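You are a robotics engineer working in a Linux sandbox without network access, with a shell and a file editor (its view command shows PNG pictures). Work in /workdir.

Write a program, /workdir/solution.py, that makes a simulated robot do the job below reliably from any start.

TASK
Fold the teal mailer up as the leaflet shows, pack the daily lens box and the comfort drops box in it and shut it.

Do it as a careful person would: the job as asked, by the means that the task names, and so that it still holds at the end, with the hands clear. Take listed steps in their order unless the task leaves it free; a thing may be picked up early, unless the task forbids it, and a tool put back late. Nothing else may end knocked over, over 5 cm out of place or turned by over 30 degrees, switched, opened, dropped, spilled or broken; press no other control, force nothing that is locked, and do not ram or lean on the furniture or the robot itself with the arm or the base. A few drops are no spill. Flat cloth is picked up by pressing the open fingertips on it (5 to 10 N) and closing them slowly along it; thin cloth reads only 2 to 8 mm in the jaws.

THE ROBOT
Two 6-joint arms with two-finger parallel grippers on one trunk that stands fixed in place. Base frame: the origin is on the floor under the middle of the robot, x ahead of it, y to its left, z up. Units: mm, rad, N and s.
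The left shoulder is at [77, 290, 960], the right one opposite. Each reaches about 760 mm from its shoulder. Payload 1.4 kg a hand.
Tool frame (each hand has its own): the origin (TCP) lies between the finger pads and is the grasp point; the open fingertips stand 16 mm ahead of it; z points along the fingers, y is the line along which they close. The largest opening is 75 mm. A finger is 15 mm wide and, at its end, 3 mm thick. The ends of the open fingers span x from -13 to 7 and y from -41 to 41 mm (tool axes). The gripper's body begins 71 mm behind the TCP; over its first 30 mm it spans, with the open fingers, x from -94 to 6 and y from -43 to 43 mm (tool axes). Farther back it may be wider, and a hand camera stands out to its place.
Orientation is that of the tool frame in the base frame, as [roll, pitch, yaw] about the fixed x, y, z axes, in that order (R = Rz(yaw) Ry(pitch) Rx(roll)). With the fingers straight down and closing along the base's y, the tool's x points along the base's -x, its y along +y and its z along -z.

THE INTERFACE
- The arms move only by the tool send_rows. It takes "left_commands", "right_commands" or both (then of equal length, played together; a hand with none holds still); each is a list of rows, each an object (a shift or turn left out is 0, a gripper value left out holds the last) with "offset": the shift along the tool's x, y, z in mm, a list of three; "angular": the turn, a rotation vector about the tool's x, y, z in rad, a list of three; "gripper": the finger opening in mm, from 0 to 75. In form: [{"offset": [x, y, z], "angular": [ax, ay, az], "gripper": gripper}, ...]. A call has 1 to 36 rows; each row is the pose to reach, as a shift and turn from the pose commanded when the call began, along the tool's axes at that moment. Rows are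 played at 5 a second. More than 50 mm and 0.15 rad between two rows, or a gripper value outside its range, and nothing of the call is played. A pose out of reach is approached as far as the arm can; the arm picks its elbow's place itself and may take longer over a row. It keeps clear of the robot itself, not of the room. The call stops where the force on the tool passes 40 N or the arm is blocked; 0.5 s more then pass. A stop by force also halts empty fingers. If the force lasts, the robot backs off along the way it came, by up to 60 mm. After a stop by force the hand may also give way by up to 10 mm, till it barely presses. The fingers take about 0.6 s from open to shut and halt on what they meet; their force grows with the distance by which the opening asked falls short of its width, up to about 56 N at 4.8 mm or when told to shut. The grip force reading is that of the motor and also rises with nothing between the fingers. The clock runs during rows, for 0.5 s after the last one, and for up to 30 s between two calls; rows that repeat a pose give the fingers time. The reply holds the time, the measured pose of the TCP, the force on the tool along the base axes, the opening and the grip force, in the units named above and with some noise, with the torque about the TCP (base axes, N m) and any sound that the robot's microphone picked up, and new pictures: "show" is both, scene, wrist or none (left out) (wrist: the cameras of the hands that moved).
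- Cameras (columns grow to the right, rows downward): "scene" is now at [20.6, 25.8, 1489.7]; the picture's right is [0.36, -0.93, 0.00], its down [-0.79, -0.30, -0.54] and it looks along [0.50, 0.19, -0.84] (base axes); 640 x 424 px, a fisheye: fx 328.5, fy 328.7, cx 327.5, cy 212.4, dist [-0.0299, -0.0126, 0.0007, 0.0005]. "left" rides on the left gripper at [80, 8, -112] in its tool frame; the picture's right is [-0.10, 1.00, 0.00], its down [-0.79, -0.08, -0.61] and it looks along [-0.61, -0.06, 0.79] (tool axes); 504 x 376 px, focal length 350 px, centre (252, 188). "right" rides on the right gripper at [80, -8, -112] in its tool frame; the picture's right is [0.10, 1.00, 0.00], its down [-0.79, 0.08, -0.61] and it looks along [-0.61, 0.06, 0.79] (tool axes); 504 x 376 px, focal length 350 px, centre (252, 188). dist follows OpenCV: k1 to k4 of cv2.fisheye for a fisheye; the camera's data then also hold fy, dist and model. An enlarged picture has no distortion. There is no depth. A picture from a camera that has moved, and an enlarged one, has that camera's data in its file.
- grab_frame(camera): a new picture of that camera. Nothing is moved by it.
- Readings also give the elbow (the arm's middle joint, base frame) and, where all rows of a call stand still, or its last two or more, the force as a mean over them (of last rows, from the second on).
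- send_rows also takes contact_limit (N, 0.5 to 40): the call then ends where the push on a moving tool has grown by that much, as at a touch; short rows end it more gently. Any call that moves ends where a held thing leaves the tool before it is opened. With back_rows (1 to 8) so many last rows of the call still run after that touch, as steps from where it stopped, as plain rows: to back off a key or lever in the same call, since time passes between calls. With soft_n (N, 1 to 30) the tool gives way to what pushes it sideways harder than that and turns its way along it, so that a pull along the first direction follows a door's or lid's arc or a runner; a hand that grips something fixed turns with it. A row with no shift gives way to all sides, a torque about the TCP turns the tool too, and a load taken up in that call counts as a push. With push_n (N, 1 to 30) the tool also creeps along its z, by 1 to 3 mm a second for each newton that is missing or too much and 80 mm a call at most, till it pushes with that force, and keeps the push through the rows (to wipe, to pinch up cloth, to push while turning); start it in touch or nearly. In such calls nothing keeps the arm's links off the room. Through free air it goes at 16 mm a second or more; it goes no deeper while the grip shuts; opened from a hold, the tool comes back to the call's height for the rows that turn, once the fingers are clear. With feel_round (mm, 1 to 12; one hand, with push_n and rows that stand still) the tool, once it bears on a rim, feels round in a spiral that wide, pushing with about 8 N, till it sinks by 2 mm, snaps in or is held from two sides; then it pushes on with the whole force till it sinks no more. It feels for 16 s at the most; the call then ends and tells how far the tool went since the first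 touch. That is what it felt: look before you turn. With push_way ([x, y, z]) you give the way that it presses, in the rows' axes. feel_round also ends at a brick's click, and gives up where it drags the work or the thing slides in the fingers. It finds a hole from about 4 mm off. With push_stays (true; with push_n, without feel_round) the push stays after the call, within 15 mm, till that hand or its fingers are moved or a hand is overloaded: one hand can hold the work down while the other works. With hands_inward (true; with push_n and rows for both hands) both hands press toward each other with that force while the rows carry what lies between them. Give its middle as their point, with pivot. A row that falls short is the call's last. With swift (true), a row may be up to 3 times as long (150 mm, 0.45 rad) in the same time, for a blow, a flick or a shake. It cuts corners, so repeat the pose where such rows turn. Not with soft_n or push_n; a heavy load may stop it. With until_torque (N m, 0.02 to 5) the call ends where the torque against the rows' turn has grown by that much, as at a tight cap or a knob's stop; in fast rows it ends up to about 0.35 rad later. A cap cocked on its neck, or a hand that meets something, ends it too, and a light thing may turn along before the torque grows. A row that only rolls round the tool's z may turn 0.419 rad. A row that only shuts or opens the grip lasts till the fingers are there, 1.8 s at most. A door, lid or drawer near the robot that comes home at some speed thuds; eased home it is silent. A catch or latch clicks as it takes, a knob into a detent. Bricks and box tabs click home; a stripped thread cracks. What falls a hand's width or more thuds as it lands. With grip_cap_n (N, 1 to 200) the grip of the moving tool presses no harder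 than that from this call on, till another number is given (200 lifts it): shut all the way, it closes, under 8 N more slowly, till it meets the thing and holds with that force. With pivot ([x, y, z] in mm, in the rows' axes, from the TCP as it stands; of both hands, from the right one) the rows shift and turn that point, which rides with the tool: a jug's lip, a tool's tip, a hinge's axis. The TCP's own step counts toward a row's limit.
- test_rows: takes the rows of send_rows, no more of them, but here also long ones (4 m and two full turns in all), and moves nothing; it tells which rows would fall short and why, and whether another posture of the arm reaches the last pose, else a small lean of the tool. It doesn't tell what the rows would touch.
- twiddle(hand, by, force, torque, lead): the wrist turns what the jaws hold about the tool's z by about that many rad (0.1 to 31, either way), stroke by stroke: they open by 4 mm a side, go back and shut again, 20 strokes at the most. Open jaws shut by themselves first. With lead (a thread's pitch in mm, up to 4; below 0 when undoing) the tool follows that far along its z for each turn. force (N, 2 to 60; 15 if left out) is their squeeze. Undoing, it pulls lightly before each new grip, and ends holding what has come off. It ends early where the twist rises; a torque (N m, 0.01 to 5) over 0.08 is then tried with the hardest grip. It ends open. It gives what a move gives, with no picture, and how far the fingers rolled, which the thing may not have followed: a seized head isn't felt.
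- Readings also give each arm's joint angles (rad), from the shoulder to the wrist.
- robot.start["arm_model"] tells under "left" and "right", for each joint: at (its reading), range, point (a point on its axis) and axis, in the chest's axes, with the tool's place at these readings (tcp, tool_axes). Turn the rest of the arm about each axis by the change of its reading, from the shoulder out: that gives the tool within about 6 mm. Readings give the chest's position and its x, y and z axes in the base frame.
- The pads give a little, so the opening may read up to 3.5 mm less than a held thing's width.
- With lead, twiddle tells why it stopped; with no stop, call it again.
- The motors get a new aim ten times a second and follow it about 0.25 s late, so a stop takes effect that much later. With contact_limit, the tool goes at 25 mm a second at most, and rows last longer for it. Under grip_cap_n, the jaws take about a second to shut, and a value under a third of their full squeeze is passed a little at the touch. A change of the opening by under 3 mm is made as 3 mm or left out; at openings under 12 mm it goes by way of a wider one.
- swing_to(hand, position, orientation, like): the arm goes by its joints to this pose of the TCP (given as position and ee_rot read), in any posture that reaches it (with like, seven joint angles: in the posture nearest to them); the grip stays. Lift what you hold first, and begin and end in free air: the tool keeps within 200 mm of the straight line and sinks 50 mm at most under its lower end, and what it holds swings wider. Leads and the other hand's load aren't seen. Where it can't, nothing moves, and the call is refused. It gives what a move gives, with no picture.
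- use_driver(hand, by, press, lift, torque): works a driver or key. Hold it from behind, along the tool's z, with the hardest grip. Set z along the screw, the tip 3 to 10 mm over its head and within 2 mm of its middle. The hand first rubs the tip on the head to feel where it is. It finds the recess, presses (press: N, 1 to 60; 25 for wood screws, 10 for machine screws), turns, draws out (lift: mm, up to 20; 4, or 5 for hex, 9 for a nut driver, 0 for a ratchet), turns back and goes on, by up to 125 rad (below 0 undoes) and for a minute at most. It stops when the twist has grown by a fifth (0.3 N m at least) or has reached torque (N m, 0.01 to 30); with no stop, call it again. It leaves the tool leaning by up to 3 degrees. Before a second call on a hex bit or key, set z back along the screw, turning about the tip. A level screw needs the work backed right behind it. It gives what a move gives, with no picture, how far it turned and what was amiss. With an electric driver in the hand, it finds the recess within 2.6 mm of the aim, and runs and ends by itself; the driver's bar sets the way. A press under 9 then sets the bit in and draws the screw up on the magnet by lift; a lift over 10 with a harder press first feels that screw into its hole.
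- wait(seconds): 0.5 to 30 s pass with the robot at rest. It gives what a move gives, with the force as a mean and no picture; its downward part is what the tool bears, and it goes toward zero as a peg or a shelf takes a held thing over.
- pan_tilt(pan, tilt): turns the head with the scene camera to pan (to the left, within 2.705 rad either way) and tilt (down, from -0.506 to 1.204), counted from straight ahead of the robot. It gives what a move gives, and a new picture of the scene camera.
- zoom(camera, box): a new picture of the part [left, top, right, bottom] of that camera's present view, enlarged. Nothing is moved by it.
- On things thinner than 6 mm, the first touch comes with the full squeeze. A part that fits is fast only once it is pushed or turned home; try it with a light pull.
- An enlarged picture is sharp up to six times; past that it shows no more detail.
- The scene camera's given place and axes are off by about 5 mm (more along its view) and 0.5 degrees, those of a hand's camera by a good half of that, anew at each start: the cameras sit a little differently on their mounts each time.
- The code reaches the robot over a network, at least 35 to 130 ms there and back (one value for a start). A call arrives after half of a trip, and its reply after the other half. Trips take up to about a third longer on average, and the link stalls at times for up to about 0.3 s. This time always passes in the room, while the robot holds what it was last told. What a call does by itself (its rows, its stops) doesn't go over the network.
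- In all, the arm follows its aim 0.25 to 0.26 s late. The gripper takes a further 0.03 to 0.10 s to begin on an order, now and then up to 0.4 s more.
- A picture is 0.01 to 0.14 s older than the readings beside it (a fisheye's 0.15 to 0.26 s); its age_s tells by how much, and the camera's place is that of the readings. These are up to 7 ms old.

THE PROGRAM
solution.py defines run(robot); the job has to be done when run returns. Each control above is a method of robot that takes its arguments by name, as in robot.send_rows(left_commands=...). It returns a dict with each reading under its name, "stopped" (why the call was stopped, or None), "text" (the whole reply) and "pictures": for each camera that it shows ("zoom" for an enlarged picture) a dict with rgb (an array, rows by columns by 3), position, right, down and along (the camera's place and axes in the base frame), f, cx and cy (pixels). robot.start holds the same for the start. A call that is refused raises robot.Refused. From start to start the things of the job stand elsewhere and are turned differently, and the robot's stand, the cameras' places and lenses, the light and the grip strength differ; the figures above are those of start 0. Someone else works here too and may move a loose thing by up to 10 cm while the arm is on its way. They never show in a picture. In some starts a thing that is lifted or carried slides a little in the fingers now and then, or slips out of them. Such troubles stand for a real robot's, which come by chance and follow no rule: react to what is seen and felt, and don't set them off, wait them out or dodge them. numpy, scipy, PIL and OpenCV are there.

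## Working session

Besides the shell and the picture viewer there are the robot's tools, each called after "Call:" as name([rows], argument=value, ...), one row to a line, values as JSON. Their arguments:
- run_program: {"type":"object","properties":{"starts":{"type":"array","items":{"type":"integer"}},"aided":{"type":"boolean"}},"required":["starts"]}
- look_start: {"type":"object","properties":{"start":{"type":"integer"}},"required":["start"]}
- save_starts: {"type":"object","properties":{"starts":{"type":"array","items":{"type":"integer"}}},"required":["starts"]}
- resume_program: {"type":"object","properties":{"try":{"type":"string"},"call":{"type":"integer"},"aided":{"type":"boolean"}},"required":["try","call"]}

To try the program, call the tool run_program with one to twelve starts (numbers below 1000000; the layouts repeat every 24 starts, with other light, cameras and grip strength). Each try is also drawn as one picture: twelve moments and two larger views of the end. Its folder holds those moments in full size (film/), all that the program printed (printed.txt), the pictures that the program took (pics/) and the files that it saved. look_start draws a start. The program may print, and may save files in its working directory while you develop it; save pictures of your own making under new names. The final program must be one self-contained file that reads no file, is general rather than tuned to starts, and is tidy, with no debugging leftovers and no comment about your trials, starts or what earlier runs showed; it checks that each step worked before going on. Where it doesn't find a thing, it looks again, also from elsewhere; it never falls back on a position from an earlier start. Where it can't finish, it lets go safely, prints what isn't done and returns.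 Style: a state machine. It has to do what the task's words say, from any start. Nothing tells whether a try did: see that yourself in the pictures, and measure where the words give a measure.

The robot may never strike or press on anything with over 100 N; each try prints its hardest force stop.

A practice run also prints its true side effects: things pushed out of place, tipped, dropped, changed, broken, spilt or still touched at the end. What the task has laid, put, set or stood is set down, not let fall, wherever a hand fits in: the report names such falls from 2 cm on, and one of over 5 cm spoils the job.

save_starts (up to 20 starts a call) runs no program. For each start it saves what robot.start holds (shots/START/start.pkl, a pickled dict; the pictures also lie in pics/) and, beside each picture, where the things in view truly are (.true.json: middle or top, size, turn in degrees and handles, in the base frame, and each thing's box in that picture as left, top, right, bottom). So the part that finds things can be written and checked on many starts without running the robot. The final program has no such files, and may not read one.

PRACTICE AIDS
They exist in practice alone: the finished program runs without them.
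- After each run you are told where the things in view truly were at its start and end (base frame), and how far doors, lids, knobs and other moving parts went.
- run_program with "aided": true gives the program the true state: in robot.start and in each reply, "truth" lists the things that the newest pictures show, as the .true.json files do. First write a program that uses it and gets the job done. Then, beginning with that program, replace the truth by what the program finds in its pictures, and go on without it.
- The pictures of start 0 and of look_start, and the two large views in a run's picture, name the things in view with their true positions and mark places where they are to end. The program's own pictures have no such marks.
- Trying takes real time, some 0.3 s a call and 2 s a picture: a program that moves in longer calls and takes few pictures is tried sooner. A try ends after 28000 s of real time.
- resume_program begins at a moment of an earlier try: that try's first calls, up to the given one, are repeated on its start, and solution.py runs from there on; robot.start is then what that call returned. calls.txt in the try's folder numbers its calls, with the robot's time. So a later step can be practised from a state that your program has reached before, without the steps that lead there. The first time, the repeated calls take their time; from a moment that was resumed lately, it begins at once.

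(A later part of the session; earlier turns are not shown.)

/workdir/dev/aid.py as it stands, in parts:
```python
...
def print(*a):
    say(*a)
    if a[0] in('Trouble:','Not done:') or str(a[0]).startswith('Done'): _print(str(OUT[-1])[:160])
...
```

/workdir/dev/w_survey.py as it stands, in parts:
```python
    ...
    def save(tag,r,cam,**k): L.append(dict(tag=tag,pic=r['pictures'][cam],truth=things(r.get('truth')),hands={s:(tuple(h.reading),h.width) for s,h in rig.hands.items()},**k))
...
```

Call:
run_program(starts=[36,37,38,39,40,41,43,44])

```text
start 36: the program ran to its end; ended at 1499 s after 1723 calls; force stops 0; side effects: none; picture: runs/088_start36/film.png
truly, at the start (base frame, mm): teal mailer middle [444.0, 79.0, 741.0], turned -72.0 degrees; daily lens box middle [382.0, 389.0, 750.0], turned -3.0 degrees; teal mailer inside top [448.0, 80.0, 743.0], turned -72.0 degrees; comfort drops box middle [391.0, -252.0, 749.0], turned 94.0 degrees; teal mailer front wall middle [363.0, 53.0, 741.0], turned to 0.0 degrees (shut 90.0, open 0.0); teal mailer right front ear middle [398.0, -50.0, 741.0], turned to -0.0 degrees (shut 90.0, open 0.0); teal mailer left front ear middle [331.0, 157.0, 741.0], turned to -0.0 degrees (shut 90.0, open 0.0); teal mailer right outer wall middle [482.0, -35.0, 741.0], turned to -0.0 degrees (shut 90.0, open 0.0); teal mailer right wall top middle [492.0, -68.0, 741.0], turned to 0.0 degrees (shut 90.0, open 0.0); teal mailer right inner wall middle [503.0, -101.0, 741.0], turned to 0.0 degrees (shut 90.0, open 0.0); teal mailer left outer wall middle [407.0, 193.0, 741.0], turned to -0.0 degrees (shut 90.0, open 0.0); teal mailer left wall top middle [396.0, 226.0, 741.0], turned to 0.0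 degrees (shut 90.0, open 0.0); teal mailer back wall middle [526.0, 106.0, 741.0], turned to -0.0 degrees (shut 90.0, open 0.0); teal mailer right back ear middle [558.0, 2.0, 741.0], turned to 0.0 degrees (shut 90.0, open 0.0); teal mailer left inner wall middle [386.0, 259.0, 741.0], turned to 0.0 degrees (shut 90.0, open 0.0); orange t-shirt middle [602.0, 487.0, 768.0], its own corners (two of the hem, then the upper outer ends) [[539.0, 505.0, 742.0], [568.0, 418.0, 742.0], [598.0, 391.0, 741.0], [558.0, 569.0, 741.0]], the middle of its top edge [702.0, 466.0, 742.0], 20% lying open
truly, at the end (base frame, mm): teal mailer middle [285.0, 58.0, 741.0], turned -98.0 degrees; daily lens box middle [292.0, 60.0, 753.0], turned -97.0 degrees; teal mailer left lid wing middle [299.0, 135.0, 833.0], turned to 87.4 degrees (shut 90.0, open 0.0); teal mailer left wall top middle [298.0, 142.0, 805.0], turned to 80.6 degrees (shut 90.0, open 0.0); teal mailer left front ear middle [268.0, 147.0, 772.0], turned to 89.5 degrees (shut 90.0, open 0.0); teal mailer left outer wall middle [298.0, 146.0, 773.0], turned to 89.6 degrees (shut 90.0, open 0.0); teal mailer left inner wall middle [297.0, 139.0, 775.0], turned to 98.7 degrees (shut 90.0, open 0.0); orange t-shirt middle [602.0, 487.0, 768.0], its own corners (two of the hem, then the upper outer ends) [[539.0, 505.0, 742.0], [568.0, 418.0, 742.0], [598.0, 391.0, 741.0], [558.0, 569.0, 741.0]], the middle of its top edge [702.0, 466.0, 742.0], 20% lying open; mailing box middle [593.0, -375.0, 770.0], turned 126.0 degrees; teal mailer tuck flap middle [251.0, 63.0, 874.0], turned to 83.8 degrees (shut 90.0, open 0.0); teal mailer lid middle [306.0, 55.0, 846.0], turned to 35.8 degrees (shut 90.0, open 0.0); teal mailer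 front wall middle [231.0, 66.0, 773.0], turned to 89.6 degrees (shut 90.0, open 0.0)
truly, parts that move: teal mailer front wall turns from 90 (shut) to 0 (open) degrees: 0 at the start, -3.5 to 143.8 on the way, 89.6 at the end; teal mailer right front ear turns from 90 (shut) to 0 (open) degrees: -0 at the start, -20.7 to 153.6 on the way, 89.5 at the end; teal mailer left front ear turns from 90 (shut) to 0 (open) degrees: -0 at the start, -20.7 to 156.9 on the way, 89.5 at the end; teal mailer right outer wall turns from 90 (shut) to 0 (open) degrees: -0 at the start, -0 to 90.4 on the way, 89.6 at the end; teal mailer right wall top turns from 90 (shut) to 0 (open) degrees: 0 at the start, -0.3 to 99.6 on the way, 80.6 at the end; teal mailer right inner wall turns from 90 (shut) to 0 (open) degrees: 0 at the start, 0 to 110.2 on the way, 98.7 at the end; teal mailer left outer wall turns from 90 (shut) to 0 (open) degrees: -0 at the start, -0.3 to 90.4 on the way, 89.6 at the end; teal mailer left wall top turns from 90 (shut) to 0 (open) degrees: 0 at the start, 0 to 99 on the way, 80.6 at the end
Step: survey the table
Step: lay the daily lens box aside
Step: lay the comfort drops box aside
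Step: raise the back wall
Step: bring the mailer within reach
Step: raise the front wall
Step: fold the front wall up
Step: fold the back wall up
Step: fold the left ears in
Step: fold the right ears in
Step: roll the left side wall in
Step: roll the right side wall in
Step: bend the lid back
Step: pack the daily lens box
Step: pack the comfort drops box
Step: bend the left wing in
Step: bend the right wing in
Step: bend the tuck
Step: shut the lid
Trouble: the tuck went down outside the front wall
Step: open the lid again
Step: bring the mailer within reach
Step: bend the tuck
Step: shut the lid
Trouble: the tuck went down outside the front wall
Step: open the lid again
Trouble: a move would fall short: right hand would fall short: row 1, 2 (row 1: the arm would meet the robot's body; short by 8.0 mm and 0.0 rad; no clear posture reaches the last pose from here; it does with the tool turned by [-0.262, 0.0, -0.052] rad about the base axes)
Step: open the lid again
Trouble: a move would fall short: right hand would fall short: row 1, 2 (row 1: the arm would meet the robot's body; short by 8.0 mm and 0.0 rad; no clear posture reaches the last pose from here; it does with the tool turned by [-0.262, 0.0, -0.052] rad about the base axes)
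Step: open the lid again
Trouble: a move would fall short: right hand would fall short: row 1, 2 (row 1: the arm would meet the robot's body; short by 8.0 mm and 0.0 rad; no clear posture reaches the last pose from here; it does with the tool turned by [-0.262, 0.0, -0.052] rad about the base axes)
Not done: open the lid again and what comes after it.

start 37: the program ran to its end; ended at 1199 s after 1366 calls; force stops 0; side effects: none; picture: runs/088_start37/film.png
truly, at the start (base frame, mm): teal mailer middle [460.0, 30.0, 741.0], turned -92.0 degrees; daily lens box middle [483.0, 314.0, 750.0], turned 9.0 degrees; teal mailer inside top [464.0, 30.0, 743.0], turned -92.0 degrees; comfort drops box middle [457.0, -250.0, 749.0], turned -21.0 degrees; teal mailer right front ear middle [372.0, -76.0, 741.0], turned to -0.0 degrees (shut 90.0, open 0.0); teal mailer right wall top middle [455.0, -125.0, 741.0], turned to 0.0 degrees (shut 90.0, open 0.0); teal mailer right outer wall middle [456.0, -90.0, 741.0], turned to -0.0 degrees (shut 90.0, open 0.0); teal mailer right inner wall middle [454.0, -159.0, 741.0], turned to 0.0 degrees (shut 90.0, open 0.0); teal mailer front wall middle [375.0, 33.0, 741.0], turned to 0.0 degrees (shut 90.0, open 0.0); teal mailer right back ear middle [540.0, -81.0, 741.0], turned to 0.0 degrees (shut 90.0, open 0.0); teal mailer left front ear middle [379.0, 142.0, 741.0], turned to -0.0 degrees (shut 90.0, open 0.0); teal mailer back wall middle [545.0, 27.0, 741.0], turned to -0.0 degrees (shut 90.0, open 0.0); teal mailer left outer wall middle [464.0, 150.0, 741.0], turned to -0.0 degrees (shut 90.0, open 0.0); teal mailer right lid wing middle [626.0, -75.0, 741.0], turned to 0.0 degrees (shut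 90.0, open 0.0); teal mailer left wall top middle [465.0, 185.0, 741.0], turned to 0.0 degrees (shut 90.0, open 0.0); teal mailer left back ear middle [547.0, 136.0, 741.0], turned to 0.0 degrees (shut 90.0, open 0.0)
truly, at the end (base frame, mm): teal mailer middle [381.0, 38.0, 741.0], turned -86.0 degrees; daily lens box middle [386.0, 42.0, 753.0], turned -86.0 degrees; mailing box middle [574.0, -424.0, 770.0], turned 46.0 degrees; teal mailer left wall top middle [376.0, 123.0, 805.0], turned to 81.5 degrees (shut 90.0, open 0.0); teal mailer left front ear middle [345.0, 121.0, 772.0], turned to 89.5 degrees (shut 90.0, open 0.0); teal mailer left outer wall middle [375.0, 127.0, 773.0], turned to 89.6 degrees (shut 90.0, open 0.0); teal mailer left inner wall middle [376.0, 120.0, 775.0], turned to 97.8 degrees (shut 90.0, open 0.0); teal mailer left lid wing middle [377.0, 116.0, 779.0], turned to 89.1 degrees (shut 90.0, open 0.0); orange t-shirt middle [652.0, 487.0, 768.0], its own corners (two of the hem, then the upper outer ends) [[589.0, 505.0, 742.0], [618.0, 418.0, 742.0], [648.0, 391.0, 741.0], [608.0, 569.0, 741.0]], the middle of its top edge [752.0, 466.0, 742.0], 20% lying open; teal mailer right wall top middle [387.0, -47.0, 805.0], turned to 83.2 degrees (shut 90.0, open 0.0)
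truly, parts that move: teal mailer right front ear turns from 90 (shut) to 0 (open) degrees: -0 at the start, -25.4 to 153.1 on the way, 89.5 at the end; teal mailer right wall top turns from 90 (shut) to 0 (open) degrees: 0 at the start, 0 to 99.6 on the way, 83.2 at the end; teal mailer right outer wall turns from 90 (shut) to 0 (open) degrees: -0 at the start, -0 to 90.4 on the way, 89.6 at the end; teal mailer right inner wall turns from 90 (shut) to 0 (open) degrees: 0 at the start, 0 to 110.4 on the way, 96.1 at the end; teal mailer front wall turns from 90 (shut) to 0 (open) degrees: 0 at the start, -3.5 to 145.5 on the way, 89.4 at the end; teal mailer right back ear turns from 90 (shut) to 0 (open) degrees: 0 at the start, -1.2 to 146.4 on the way, 89.5 at the end; teal mailer left front ear turns from 90 (shut) to 0 (open) degrees: -0 at the start, -25.4 to 155.9 on the way, 89.5 at the end; teal mailer back wall turns from 90 (shut) to 0 (open) degrees: -0 at the start, -0.5 to 102.7 on the way, 91 at the end
Step: survey the table
Step: lay the daily lens box aside
Step: lay the comfort drops box aside
Step: raise the back wall
Step: raise the front wall
Step: fold the front wall up
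Step: fold the back wall up
Step: fold the left ears in
Step: fold the right ears in
Step: roll the left side wall in
Step: roll the right side wall in
Step: bend the lid back
Step: pack the daily lens box
Step: bring the mailer within reach
Step: pack the comfort drops box
Trouble: the comfort drops box is not where it was
Step: pack the comfort drops box
Step: bend the left wing in
Step: bend the right wing in
Step: bend the tuck
Step: shut the lid
Done: the mailer is folded, packed and shut.

start 38: the program ran to its end; ended at 1179 s after 1413 calls; force stops 1, the hardest at 40 N; side effects: none; picture: runs/088_start38/film.png
truly, at the start (base frame, mm): teal mailer middle [409.0, 10.0, 741.0], turned -66.0 degrees; daily lens box middle [411.0, 313.0, 750.0], turned -62.0 degrees; teal mailer inside top [412.0, 12.0, 743.0], turned -66.0 degrees; comfort drops box middle [415.0, -339.0, 749.0], turned -92.0 degrees; teal mailer left wall top middle [346.0, 152.0, 741.0], turned to 0.0 degrees (shut 90.0, open 0.0); teal mailer left inner wall middle [332.0, 183.0, 741.0], turned to 0.0 degrees (shut 90.0, open 0.0); teal mailer left outer wall middle [360.0, 120.0, 741.0], turned to -0.0 degrees (shut 90.0, open 0.0); teal mailer left back ear middle [441.0, 144.0, 741.0], turned to 0.0 degrees (shut 90.0, open 0.0); teal mailer left front ear middle [288.0, 76.0, 741.0], turned to -0.0 degrees (shut 90.0, open 0.0); teal mailer left lid wing middle [523.0, 171.0, 741.0], turned to 0.0 degrees (shut 90.0, open 0.0); teal mailer back wall middle [487.0, 45.0, 741.0], turned to -0.0 degrees (shut 90.0, open 0.0); teal mailer right front ear middle [376.0, -123.0, 741.0], turned to -0.0 degrees (shut 90.0, open 0.0); teal mailer front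 wall middle [331.0, -24.0, 741.0], turned to 0.0 degrees (shut 90.0, open 0.0); teal mailer lid middle [564.0, 79.0, 741.0], turned to -0.0 degrees (shut 90.0, open 0.0); teal mailer right outer wall middle [457.0, -99.0, 741.0], turned to -0.0 degrees (shut 90.0, open 0.0); teal mailer right wall top middle [471.0, -131.0, 741.0], turned to 0.0 degrees (shut 90.0, open 0.0)
truly, at the end (base frame, mm): teal mailer middle [388.0, 27.0, 741.0], turned -84.0 degrees; daily lens box middle [391.0, 33.0, 753.0], turned -85.0 degrees; orange t-shirt middle [602.0, 437.0, 768.0], its own corners (two of the hem, then the upper outer ends) [[539.0, 455.0, 742.0], [568.0, 368.0, 742.0], [598.0, 341.0, 741.0], [558.0, 519.0, 741.0]], the middle of its top edge [702.0, 416.0, 742.0], 20% lying open; mailing box middle [619.0, -452.0, 770.0], turned 92.0 degrees; teal mailer left wall top middle [380.0, 112.0, 805.0], turned to 80.5 degrees (shut 90.0, open 0.0); teal mailer left front ear middle [349.0, 109.0, 772.0], turned to 89.5 degrees (shut 90.0, open 0.0); teal mailer left outer wall middle [379.0, 115.0, 773.0], turned to 89.6 degrees (shut 90.0, open 0.0); teal mailer left inner wall middle [380.0, 108.0, 775.0], turned to 98.8 degrees (shut 90.0, open 0.0); teal mailer left lid wing middle [382.0, 104.0, 779.0], turned to 89.1 degrees (shut 90.0, open 0.0); teal mailer right wall top middle [396.0, -58.0, 805.0], turned to 80.7 degrees (shut 90.0, open 0.0); teal mailer right front ear middle [366.0, -61.0, 772.0], turned to 89.5 degrees (shut 90.0, open 0.0)
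truly, parts that move: teal mailer left wall top turns from 90 (shut) to 0 (open) degrees: 0 at the start, 0 to 98 on the way, 80.5 at the end; teal mailer left inner wall turns from 90 (shut) to 0 (open) degrees: 0 at the start, 0 to 108.3 on the way, 98.8 at the end; teal mailer left outer wall turns from 90 (shut) to 0 (open) degrees: -0 at the start, -0.1 to 90.4 on the way, 89.6 at the end; teal mailer left back ear turns from 90 (shut) to 0 (open) degrees: 0 at the start, -1.2 to 149.7 on the way, 89.5 at the end; teal mailer left front ear turns from 90 (shut) to 0 (open) degrees: -0 at the start, -20.6 to 154 on the way, 89.5 at the end; teal mailer left lid wing turns from 90 (shut) to 0 (open) degrees: 0 at the start, -3 to 141.6 on the way, 89.1 at the end; teal mailer back wall turns from 90 (shut) to 0 (open) degrees: -0 at the start, -0.5 to 102.3 on the way, 91 at the end; teal mailer right front ear turns from 90 (shut) to 0 (open) degrees: -0 at the start, -20.6 to 155.7 on the way, 89.5 at the end
Step: survey the table
Step: lay the daily lens box aside
Step: lay the comfort drops box aside
Step: raise the back wall
Step: bring the mailer within reach
Step: raise the front wall
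Step: fold the front wall up
Step: fold the back wall up
Step: fold the left ears in
Step: fold the right ears in
Step: roll the left side wall in
Step: roll the right side wall in
Step: bend the lid back
Step: pack the daily lens box
Step: pack the comfort drops box
Trouble: the comfort drops box is not where it was
Step: pack the comfort drops box
Step: bend the left wing in
Step: bring the mailer within reach
Step: bend the right wing in
Step: bend the tuck
Step: shut the lid
Done: the mailer is folded, packed and shut.

start 39: the program ran to its end; ended at 1299 s after 1347 calls; force stops 0; side effects: none; picture: runs/088_start39/film.png
truly, at the start (base frame, mm): teal mailer middle [417.0, -49.0, 741.0], turned -84.0 degrees; daily lens box middle [408.0, 287.0, 750.0], turned -109.0 degrees; teal mailer inside top [421.0, -49.0, 743.0], turned -84.0 degrees; comfort drops box middle [420.0, -404.0, 749.0], turned -129.0 degrees; teal mailer right front ear middle [344.0, -166.0, 741.0], turned to -0.0 degrees (shut 90.0, open 0.0); teal mailer left front ear middle [322.0, 51.0, 741.0], turned to -0.0 degrees (shut 90.0, open 0.0); teal mailer front wall middle [332.0, -58.0, 741.0], turned to 0.0 degrees (shut 90.0, open 0.0); teal mailer right outer wall middle [429.0, -169.0, 741.0], turned to -0.0 degrees (shut 90.0, open 0.0); teal mailer right wall top middle [433.0, -203.0, 741.0], turned to 0.0 degrees (shut 90.0, open 0.0); teal mailer left outer wall middle [405.0, 70.0, 741.0], turned to -0.0 degrees (shut 90.0, open 0.0); teal mailer left wall top middle [401.0, 105.0, 741.0], turned to 0.0 degrees (shut 90.0, open 0.0); teal mailer right inner wall middle [436.0, -237.0, 741.0], turned to 0.0 degrees (shut 90.0, open 0.0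); teal mailer left inner wall middle [398.0, 139.0, 741.0], turned to 0.0 degrees (shut 90.0, open 0.0); teal mailer right back ear middle [512.0, -149.0, 741.0], turned to 0.0 degrees (shut 90.0, open 0.0); teal mailer back wall middle [502.0, -41.0, 741.0], turned to -0.0 degrees (shut 90.0, open 0.0); teal mailer left back ear middle [490.0, 67.0, 741.0], turned to 0.0 degrees (shut 90.0, open 0.0)
truly, at the end (base frame, mm): teal mailer middle [410.0, -43.0, 741.0], turned -92.0 degrees; teal mailer right wall top middle [406.0, -128.0, 805.0], turned to 80.6 degrees (shut 90.0, open 0.0); orange t-shirt middle [602.0, 387.0, 768.0], its own corners (two of the hem, then the upper outer ends) [[539.0, 405.0, 742.0], [568.0, 318.0, 742.0], [598.0, 291.0, 741.0], [558.0, 469.0, 741.0]], the middle of its top edge [702.0, 366.0, 742.0], 20% lying open; teal mailer right front ear middle [376.0, -127.0, 772.0], turned to 89.5 degrees (shut 90.0, open 0.0); teal mailer right outer wall middle [406.0, -131.0, 773.0], turned to 89.6 degrees (shut 90.0, open 0.0); teal mailer right inner wall middle [406.0, -124.0, 775.0], turned to 98.7 degrees (shut 90.0, open 0.0); teal mailer right lid wing middle [408.0, -120.0, 779.0], turned to 89.1 degrees (shut 90.0, open 0.0)
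truly, parts that move: teal mailer right front ear turns from 90 (shut) to 0 (open) degrees: -0 at the start, -27.9 to 157.7 on the way, 89.5 at the end; teal mailer left front ear turns from 90 (shut) to 0 (open) degrees: -0 at the start, -27.9 to 155.2 on the way, 89.5 at the end; teal mailer front wall turns from 90 (shut) to 0 (open) degrees: 0 at the start, -3.8 to 147 on the way, 89.4 at the end; teal mailer right outer wall turns from 90 (shut) to 0 (open) degrees: -0 at the start, -0 to 90.4 on the way, 89.6 at the end; teal mailer right wall top turns from 90 (shut) to 0 (open) degrees: 0 at the start, -0.3 to 99.7 on the way, 80.6 at the end; teal mailer left outer wall turns from 90 (shut) to 0 (open) degrees: -0 at the start, -0 to 90.5 on the way, 89.6 at the end; teal mailer left wall top turns from 90 (shut) to 0 (open) degrees: 0 at the start, 0 to 98.9 on the way, 80.9 at the end; teal mailer right inner wall turns from 90 (shut) to 0 (open) degrees: 0 at the start, 0 to 110.8 on the way, 98.7 at the end
Step: survey the table
Step: lay the daily lens box aside
Trouble: the daily lens box is not where it was
Step: lay the comfort drops box aside
Step: raise the back wall
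Step: bring the mailer within reach
Step: raise the front wall
Step: fold the front wall up
Step: fold the back wall up
Step: fold the left ears in
Step: fold the right ears in
Step: roll the left side wall in
Step: roll the right side wall in
Step: bend the lid back
Step: pack the daily lens box
Step: pack the comfort drops box
Step: bend the left wing in
Step: bring the mailer within reach
Step: bend the right wing in
Step: bend the tuck
Step: shut the lid
Done: the mailer is folded, packed and shut.

start 40: the program ran to its end; ended at 1169 s after 1362 calls; force stops 0; side effects: none; picture: runs/088_start40/film.png
truly, at the start (base frame, mm): teal mailer middle [440.0, 99.0, 741.0], turned -114.0 degrees; daily lens box middle [381.0, 443.0, 750.0], turned -119.0 degrees; teal mailer inside top [444.0, 97.0, 743.0], turned -114.0 degrees; comfort drops box middle [381.0, -283.0, 749.0], turned 98.0 degrees; teal mailer right inner wall middle [363.0, -74.0, 741.0], turned to 0.0 degrees (shut 90.0, open 0.0); teal mailer right wall top middle [377.0, -43.0, 741.0], turned to 0.0 degrees (shut 90.0, open 0.0); teal mailer right outer wall middle [391.0, -11.0, 741.0], turned to -0.0 degrees (shut 90.0, open 0.0); teal mailer right front ear middle [319.0, 33.0, 741.0], turned to -0.0 degrees (shut 90.0, open 0.0); teal mailer left front ear middle [407.0, 232.0, 741.0], turned to -0.0 degrees (shut 90.0, open 0.0); teal mailer right back ear middle [473.0, -35.0, 741.0], turned to 0.0 degrees (shut 90.0, open 0.0); teal mailer front wall middle [362.0, 133.0, 741.0], turned to 0.0 degrees (shut 90.0, open 0.0); teal mailer left outer wall middle [488.0, 208.0, 741.0], turned to -0.0 degrees (shut 90.0, open 0.0); teal mailer left wall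 top middle [503.0, 240.0, 741.0], turned to 0.0 degrees (shut 90.0, open 0.0); teal mailer left inner wall middle [516.0, 272.0, 741.0], turned to 0.0 degrees (shut 90.0, open 0.0); teal mailer right lid wing middle [554.0, -62.0, 741.0], turned to 0.0 degrees (shut 90.0, open 0.0); teal mailer back wall middle [518.0, 64.0, 741.0], turned to -0.0 degrees (shut 90.0, open 0.0)
truly, at the end (base frame, mm): teal mailer middle [378.0, 49.0, 741.0], turned -86.0 degrees; daily lens box middle [384.0, 56.0, 753.0], turned 93.0 degrees; teal mailer left wall top middle [372.0, 134.0, 805.0], turned to 82.9 degrees (shut 90.0, open 0.0); teal mailer left front ear middle [342.0, 132.0, 772.0], turned to 89.5 degrees (shut 90.0, open 0.0); teal mailer left outer wall middle [372.0, 138.0, 773.0], turned to 89.6 degrees (shut 90.0, open 0.0); teal mailer left inner wall middle [373.0, 131.0, 774.0], turned to 96.4 degrees (shut 90.0, open 0.0); teal mailer left lid wing middle [374.0, 127.0, 779.0], turned to 89.1 degrees (shut 90.0, open 0.0); orange t-shirt middle [602.0, 537.0, 768.0], its own corners (two of the hem, then the upper outer ends) [[539.0, 555.0, 742.0], [568.0, 468.0, 742.0], [598.0, 441.0, 741.0], [558.0, 619.0, 741.0]], the middle of its top edge [702.0, 516.0, 742.0], 20% lying open; mailing box middle [655.0, -388.0, 770.0], turned 12.0 degrees
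truly, parts that move: teal mailer right inner wall turns from 90 (shut) to 0 (open) degrees: 0 at the start, 0 to 110.8 on the way, 96.7 at the end; teal mailer right wall top turns from 90 (shut) to 0 (open) degrees: 0 at the start, 0 to 98.9 on the way, 82.6 at the end; teal mailer right outer wall turns from 90 (shut) to 0 (open) degrees: -0 at the start, -0 to 90.4 on the way, 89.6 at the end; teal mailer right front ear turns from 90 (shut) to 0 (open) degrees: -0 at the start, -25 to 151.2 on the way, 89.5 at the end; teal mailer left front ear turns from 90 (shut) to 0 (open) degrees: -0 at the start, -25 to 161.6 on the way, 89.5 at the end; teal mailer right back ear turns from 90 (shut) to 0 (open) degrees: 0 at the start, -1.2 to 151.8 on the way, 89.5 at the end; teal mailer front wall turns from 90 (shut) to 0 (open) degrees: 0 at the start, -3.3 to 145.5 on the way, 89.4 at the end; teal mailer left outer wall turns from 90 (shut) to 0 (open) degrees: -0 at the start, -0.3 to 90.5 on the way, 89.6 at the end
Step: survey the table
Step: lay the daily lens box aside
Step: lay the comfort drops box aside
Step: raise the back wall
Step: bring the mailer within reach
Step: raise the front wall
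Step: fold the front wall up
Step: fold the back wall up
Step: fold the left ears in
Step: fold the right ears in
Step: roll the left side wall in
Step: roll the right side wall in
Step: bend the lid back
Step: pack the daily lens box
Step: pack the comfort drops box
Step: bend the left wing in
Step: bend the right wing in
Step: bend the tuck
Step: shut the lid
Done: the mailer is folded, packed and shut.

start 41: the program ran to its end; ended at 1372 s after 1446 calls; force stops 3, the hardest at 57 N; side effects: none; picture: runs/088_start41/film.png
truly, at the start (base frame, mm): teal mailer middle [431.0, 64.0, 741.0], turned -57.0 degrees; daily lens box middle [423.0, 368.0, 750.0], turned 48.0 degrees; teal mailer inside top [434.0, 66.0, 743.0], turned -57.0 degrees; comfort drops box middle [388.0, -348.0, 749.0], turned 66.0 degrees; teal mailer left front ear middle [301.0, 110.0, 741.0], turned to -0.0 degrees (shut 90.0, open 0.0); teal mailer left outer wall middle [366.0, 165.0, 741.0], turned to -0.0 degrees (shut 90.0, open 0.0); teal mailer left wall top middle [347.0, 194.0, 741.0], turned to 0.0 degrees (shut 90.0, open 0.0); teal mailer left inner wall middle [329.0, 223.0, 741.0], turned to 0.0 degrees (shut 90.0, open 0.0); teal mailer front wall middle [360.0, 18.0, 741.0], turned to 0.0 degrees (shut 90.0, open 0.0); teal mailer left back ear middle [443.0, 201.0, 741.0], turned to 0.0 degrees (shut 90.0, open 0.0); teal mailer back wall middle [503.0, 110.0, 741.0], turned to -0.0 degrees (shut 90.0, open 0.0); teal mailer right front ear middle [419.0, -73.0, 741.0], turned to -0.0 degrees (shut 90.0, open 0.0); mailing box middle [594.0, -417.0, 770.0], turned -109.0 degrees; teal mailer left lid wing middle [519.0, 240.0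, 741.0], turned to 0.0 degrees (shut 90.0, open 0.0); teal mailer right outer wall middle [496.0, -37.0, 741.0], turned to -0.0 degrees (shut 90.0, open 0.0); teal mailer lid middle [573.0, 156.0, 741.0], turned to -0.0 degrees (shut 90.0, open 0.0)
truly, at the end (base frame, mm): teal mailer middle [402.0, 48.0, 741.0], turned -87.0 degrees; daily lens box middle [406.0, 53.0, 753.0], turned -88.0 degrees; mailing box middle [594.0, -417.0, 770.0], turned -109.0 degrees; teal mailer left wall top middle [398.0, 133.0, 805.0], turned to 83.3 degrees (shut 90.0, open 0.0); teal mailer left front ear middle [368.0, 131.0, 772.0], turned to 89.5 degrees (shut 90.0, open 0.0); orange t-shirt middle [602.0, 487.0, 768.0], its own corners (two of the hem, then the upper outer ends) [[539.0, 505.0, 742.0], [567.0, 418.0, 742.0], [598.0, 391.0, 741.0], [558.0, 569.0, 741.0]], the middle of its top edge [701.0, 466.0, 742.0], 20% lying open; teal mailer left outer wall middle [398.0, 136.0, 773.0], turned to 89.6 degrees (shut 90.0, open 0.0); teal mailer left inner wall middle [398.0, 129.0, 774.0], turned to 96.3 degrees (shut 90.0, open 0.0); teal mailer left lid wing middle [400.0, 125.0, 779.0], turned to 88.7 degrees (shut 90.0, open 0.0)
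truly, parts that move: teal mailer left front ear turns from 90 (shut) to 0 (open) degrees: -0 at the start, -10.9 to 156.8 on the way, 89.5 at the end; teal mailer left outer wall turns from 90 (shut) to 0 (open) degrees: -0 at the start, -0 to 90.4 on the way, 89.6 at the end; teal mailer left wall top turns from 90 (shut) to 0 (open) degrees: 0 at the start, -0.2 to 97.8 on the way, 83.3 at the end; teal mailer left inner wall turns from 90 (shut) to 0 (open) degrees: 0 at the start, 0 to 111.1 on the way, 96.3 at the end; teal mailer front wall turns from 90 (shut) to 0 (open) degrees: 0 at the start, -3.4 to 140.2 on the way, 89.3 at the end; teal mailer left back ear turns from 90 (shut) to 0 (open) degrees: 0 at the start, -6.3 to 146.2 on the way, 89.5 at the end; teal mailer back wall turns from 90 (shut) to 0 (open) degrees: -0 at the start, -0.7 to 100.7 on the way, 91 at the end; teal mailer right front ear turns from 90 (shut) to 0 (open) degrees: -0 at the start, -10.9 to 151.5 on the way, 89.5 at the end
Step: survey the table
Step: lay the daily lens box aside
Step: raise the back wall
Step: bring the mailer within reach
Step: raise the front wall
Step: fold the front wall up
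Step: fold the back wall up
Step: fold the left ears in
Step: fold the right ears in
Step: roll the left side wall in
Step: roll the right side wall in
Step: bend the lid back
Step: pack the daily lens box
Step: bring the mailer within reach
Step: pack the comfort drops box
Step: bend the left wing in
Step: bend the right wing in
Step: bend the tuck
Step: shut the lid
Step: open the lid again
Step: bend the tuck
Trouble: a move was stopped: stopped in row 4 (right hand): the force on the tool passed its limit at 57 N (the readings are from after the stop); the commanded pose is now the measured one
Step: bend the tuck
Trouble: a move was stopped: stopped in row 4 (right hand): the force on the tool passed its limit at 57 N (the readings are from after the stop); the commanded pose is now the measured one
Step: bend the tuck
Trouble: a move was stopped: stopped in row 4 (right hand): the force on the tool passed its limit at 56 N (the readings are from after the stop); the commanded pose is now the measured one
Not done: bend the tuck and what comes after it.

start 43: the program ran to its end; ended at 1089 s after 1195 calls; force stops 1, the hardest at 40 N; side effects: none; picture: runs/088_start43/film.png
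truly, at the start (base frame, mm): teal mailer middle [464.0, -35.0, 741.0], turned -99.0 degrees; daily lens box middle [461.0, 265.0, 750.0], turned 135.0 degrees; teal mailer inside top [468.0, -35.0, 743.0], turned -99.0 degrees; comfort drops box middle [482.0, -377.0, 749.0], turned -83.0 degrees; teal mailer right front ear middle [364.0, -129.0, 741.0], turned to -0.0 degrees (shut 90.0, open 0.0); teal mailer left front ear middle [398.0, 86.0, 741.0], turned to -0.0 degrees (shut 90.0, open 0.0); teal mailer right wall top middle [440.0, -188.0, 741.0], turned to 0.0 degrees (shut 90.0, open 0.0); teal mailer right outer wall middle [446.0, -153.0, 741.0], turned to -0.0 degrees (shut 90.0, open 0.0); teal mailer right inner wall middle [435.0, -221.0, 741.0], turned to 0.0 degrees (shut 90.0, open 0.0); teal mailer front wall middle [380.0, -21.0, 741.0], turned to 0.0 degrees (shut 90.0, open 0.0); teal mailer left outer wall middle [483.0, 84.0, 741.0], turned to -0.0 degrees (shut 90.0, open 0.0); teal mailer right back ear middle [531.0, -155.0, 741.0], turned to 0.0 degrees (shut 90.0, open 0.0); teal mailer left wall top middle [488.0, 118.0, 741.0], turned to 0.0 degrees (shut 90.0, open 0.0); teal mailer left inner wall middle [494.0, 152.0, 741.0], turned to 0.0 degrees (shut 90.0, open 0.0); teal mailer back wall middle [549.0, -48.0, 741.0], turned to -0.0 degrees (shut 90.0, open 0.0); teal mailer left back ear middle [564.0, 60.0, 741.0], turned to 0.0 degrees (shut 90.0, open 0.0)
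truly, at the end (base frame, mm): teal mailer middle [393.0, -37.0, 741.0], turned -89.0 degrees; daily lens box middle [376.0, 350.0, 750.0], turned -179.0 degrees; teal mailer inside top [397.0, -37.0, 743.0], turned -89.0 degrees; comfort drops box middle [377.0, -417.0, 749.0], turned 0.0 degrees; teal mailer right lid wing middle [436.0, -131.0, 857.0], turned to 40.2 degrees (shut 90.0, open 0.0); teal mailer right wall top middle [395.0, -122.0, 805.0], turned to 90.1 degrees (shut 90.0, open 0.0); teal mailer right inner wall middle [395.0, -118.0, 774.0], turned to 89.2 degrees (shut 90.0, open 0.0); mailing box middle [652.0, -442.0, 770.0], turned -170.0 degrees; orange t-shirt middle [652.0, 387.0, 768.0], its own corners (two of the hem, then the upper outer ends) [[589.0, 405.0, 742.0], [618.0, 318.0, 742.0], [648.0, 291.0, 741.0], [608.0, 469.0, 741.0]], the middle of its top edge [752.0, 366.0, 742.0], 20% lying open; teal mailer left lid wing middle [442.0, 64.0, 857.0], turned to 9.3 degrees (shut 90.0, open 0.0)
truly, parts that move: teal mailer right front ear turns from 90 (shut) to 0 (open) degrees: -0 at the start, -29.6 to 153.4 on the way, 89.5 at the end; teal mailer left front ear turns from 90 (shut) to 0 (open) degrees: -0 at the start, -29.6 to 152.7 on the way, 89.5 at the end; teal mailer right wall top turns from 90 (shut) to 0 (open) degrees: 0 at the start, 0 to 99.6 on the way, 90.1 at the end; teal mailer right outer wall turns from 90 (shut) to 0 (open) degrees: -0 at the start, -0 to 90.4 on the way, 89.6 at the end; teal mailer right inner wall turns from 90 (shut) to 0 (open) degrees: 0 at the start, 0 to 110.8 on the way, 89.2 at the end; teal mailer front wall turns from 90 (shut) to 0 (open) degrees: 0 at the start, -3.3 to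 147.4 on the way, 90.6 at the end; teal mailer left outer wall turns from 90 (shut) to 0 (open) degrees: -0 at the start, -0 to 90.7 on the way, 89.6 at the end; teal mailer right back ear turns from 90 (shut) to 0 (open) degrees: 0 at the start, -1.1 to 153.8 on the way, 89.5 at the end
Step: survey the table
Step: lay the daily lens box aside
Trouble: the daily lens box is not where it was
Step: lay the daily lens box aside
Step: lay the comfort drops box aside
Step: raise the back wall
Step: raise the front wall
Step: fold the front wall up
Step: fold the back wall up
Step: fold the left ears in
Step: fold the right ears in
Step: roll the left side wall in
Step: roll the right side wall in
Step: roll the right side wall in
Step: roll the right side wall in
Step: bring the mailer within reach
Step: roll the right side wall in
Not done: roll the right side wall in and what comes after it.

start 44: the program ran to its end; ended at 1247 s after 1338 calls; force stops 0; side effects: none; picture: runs/088_start44/film.png
truly, at the start (base frame, mm): teal mailer middle [469.0, -33.0, 741.0], turned -61.0 degrees; daily lens box middle [454.0, 307.0, 750.0], turned -42.0 degrees; teal mailer inside top [472.0, -31.0, 743.0], turned -61.0 degrees; comfort drops box middle [452.0, -371.0, 749.0], turned 107.0 degrees; teal mailer left front ear middle [342.0, 21.0, 741.0], turned to -0.0 degrees (shut 90.0, open 0.0); teal mailer left wall top middle [393.0, 103.0, 741.0], turned to 0.0 degrees (shut 90.0, open 0.0); teal mailer left inner wall middle [376.0, 133.0, 741.0], turned to 0.0 degrees (shut 90.0, open 0.0); teal mailer left outer wall middle [410.0, 72.0, 741.0], turned to -0.0 degrees (shut 90.0, open 0.0); teal mailer front wall middle [394.0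, -74.0, 741.0], turned to 0.0 degrees (shut 90.0, open 0.0); teal mailer left back ear middle [489.0, 103.0, 741.0], turned to 0.0 degrees (shut 90.0, open 0.0); teal mailer right front ear middle [448.0, -169.0, 741.0], turned to -0.0 degrees (shut 90.0, open 0.0); teal mailer back wall middle [543.0, 9.0, 741.0], turned to -0.0 degrees (shut 90.0, open 0.0); teal mailer right outer wall middle [527.0, -137.0, 741.0], turned to -0.0 degrees (shut 90.0, open 0.0); teal mailer left lid wing middle [568.0, 138.0, 741.0], turned to 0.0 degrees (shut 90.0, open 0.0); teal mailer right wall top middle [544.0, -168.0, 741.0], turned to 0.0 degrees (shut 90.0, open 0.0); teal mailer right inner wall middle [561.0, -198.0, 741.0], turned to 0.0 degrees (shut 90.0, open 0.0)
truly, at the end (base frame, mm): teal mailer middle [389.0, -34.0, 741.0], turned -90.0 degrees; teal mailer right wall top middle [389.0, -120.0, 805.0], turned to 80.8 degrees (shut 90.0, open 0.0); teal mailer right front ear middle [359.0, -120.0, 772.0], turned to 89.5 degrees (shut 90.0, open 0.0); teal mailer right outer wall middle [389.0, -123.0, 773.0], turned to 89.6 degrees (shut 90.0, open 0.0); teal mailer right inner wall middle [389.0, -116.0, 775.0], turned to 98.4 degrees (shut 90.0, open 0.0); teal mailer right lid wing middle [390.0, -112.0, 779.0], turned to 89.1 degrees (shut 90.0, open 0.0); orange t-shirt middle [652.0, 437.0, 768.0], its own corners (two of the hem, then the upper outer ends) [[589.0, 455.0, 742.0], [618.0, 368.0, 742.0], [648.0, 341.0, 741.0], [608.0, 519.0, 741.0]], the middle of its top edge [752.0, 416.0, 742.0], 20% lying open; mailing box middle [689.0, -470.0, 770.0], turned -104.0 degrees
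truly, parts that move: teal mailer left front ear turns from 90 (shut) to 0 (open) degrees: -0 at the start, -31.1 to 154.1 on the way, 89.5 at the end; teal mailer left wall top turns from 90 (shut) to 0 (open) degrees: 0 at the start, 0 to 98.8 on the way, 80.8 at the end; teal mailer left inner wall turns from 90 (shut) to 0 (open) degrees: 0 at the start, 0 to 106.3 on the way, 98.5 at the end; teal mailer left outer wall turns from 90 (shut) to 0 (open) degrees: -0 at the start, -0 to 90.6 on the way, 89.6 at the end; teal mailer front wall turns from 90 (shut) to 0 (open) degrees: 0 at the start, -3.3 to 147.8 on the way, 89.4 at the end; teal mailer left back ear turns from 90 (shut) to 0 (open) degrees: 0 at the start, -1.2 to 152.1 on the way, 89.5 at the end; teal mailer right front ear turns from 90 (shut) to 0 (open) degrees: -0 at the start, -31.1 to 153.7 on the way, 89.5 at the end; teal mailer back wall turns from 90 (shut) to 0 (open) degrees: -0 at the start, -0.5 to 102.9 on the way, 91 at the end
Step: survey the table
Step: lay the daily lens box aside
Step: lay the comfort drops box aside
Step: raise the back wall
Step: raise the front wall
Step: fold the front wall up
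Step: fold the back wall up
Step: fold the left ears in
Step: fold the right ears in
Step: roll the left side wall in
Step: roll the right side wall in
Step: bend the lid back
Step: pack the daily lens box
Step: pack the comfort drops box
Step: bend the left wing in
Step: bring the mailer within reach
Step: bend the right wing in
Step: bend the tuck
Step: shut the lid
Done: the mailer is folded, packed and shut.
```

```bash
cd /workdir
cat > dev/sheet.py <<'E'
import sys,glob, numpy as np
from PIL import Image, ImageDraw
run,lo,hi,out=sys.argv[1],int(sys.argv[2]),int(sys.argv[3]),sys.argv[4]
n=lambda s:int(s.split('/')[-1].split('_')[0])
f=[x for x in sorted(glob.glob(f'runs/{run}/pics/*.png'),key=n) if lo<=n(x)<=hi]
print([x.split('/')[-1][:-4] for x in f])
f=f[:24]; W=213
im=Image.new('RGB',(W*6,W*((len(f)+5)//6)))
for i,x in enumerate(f):
    t=Image.open(x).convert('RGB').resize((W,W)); ImageDraw.Draw(t).text((3,3),x.split('/')[-1],fill=(255,255,0)); im.paste(t,(i%6*W,i//6*W))
im.save(f'pics/{out}.png')
E
python3 dev/sheet.py 088_start41 1250 9999 a; python3 dev/sheet.py 088_start43 780 9999 b; python3 dev/sheet.py 088_start36 1260 9999 c
```

```text
['1264_zoom', '1271_zoom', '1278_zoom', '1330_zoom', '1343_zoom', '1352_zoom', '1365_zoom', '1374_zoom', '1377_zoom', '1378_zoom', '1403_zoom', '1408_right', '1412_zoom', '1415_zoom', '1416_zoom', '1417_zoom', '1462_zoom', '1463_zoom', '1464_zoom', '1465_zoom', '1468_zoom', '1475_zoom', '1479_zoom', '1482_zoom', '1489_zoom', '1493_zoom', '1496_zoom', '1503_zoom', '1507_zoom']
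['804_zoom', '805_zoom', '806_zoom', '809_zoom', '831_zoom', '918_zoom', '919_zoom', '920_zoom', '921_zoom', '922_zoom', '923_zoom', '924_zoom', '927_zoom', '941_zoom', '1006_zoom', '1007_zoom', '1008_zoom', '1011_zoom', '1024_zoom', '1116_zoom', '1117_zoom', '1118_zoom', '1119_zoom', '1120_zoom', '1123_zoom', '1145_zoom', '1146_zoom', '1147_zoom', '1150_zoom', '1163_zoom', '1251_zoom', '1252_zoom', '1253_zoom']
['1280_zoom', '1287_zoom', '1292_zoom', '1340_zoom', '1341_zoom', '1342_zoom', '1355_zoom', '1364_zoom', '1375_zoom', '1386_zoom', '1389_zoom', '1390_zoom', '1391_zoom', '1392_zoom', '1403_zoom', '1411_zoom', '1416_right', '1420_zoom', '1423_zoom', '1465_zoom', '1468_zoom', '1491_zoom', '1494_zoom', '1507_zoom', '1553_zoom', '1560_zoom', '1563_zoom', '1612_zoom', '1613_zoom', '1614_zoom', '1627_zoom', '1628_zoom', '1629_zoom', '1638_zoom', '1651_zoom', '1665_zoom', '1666_zoom', '1667_zoom', '1670_zoom', '1671_zoom', '1672_zoom', '1673_zoom', '1684_zoom', '1691_zoom', '1696_right', '1700_zoom', '1701_zoom', '1702_zoom', '1705_zoom', '1711_zoom', '1712_zoom', '1713_zoom', '1717_zoom', '1718_zoom', '1719_zoom', '1724_right', '1728_zoom', '1729_zoom', '1730_zoom', '1733_zoom', '1734_zoom', '1735_zoom', '1741_zoom', '1742_zoom', '1743_zoom', '1748_zoom', '1749_zoom', '1750_zoom', '1755_right', '1759_zoom', '1760_zoom', '1761_zoom', '1764_zoom', '1770_zoom', '1771_zoom', '1772_zoom', '1776_zoom', '1777_zoom', '1778_zoom', '1783_right', '1787_zoom']
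```

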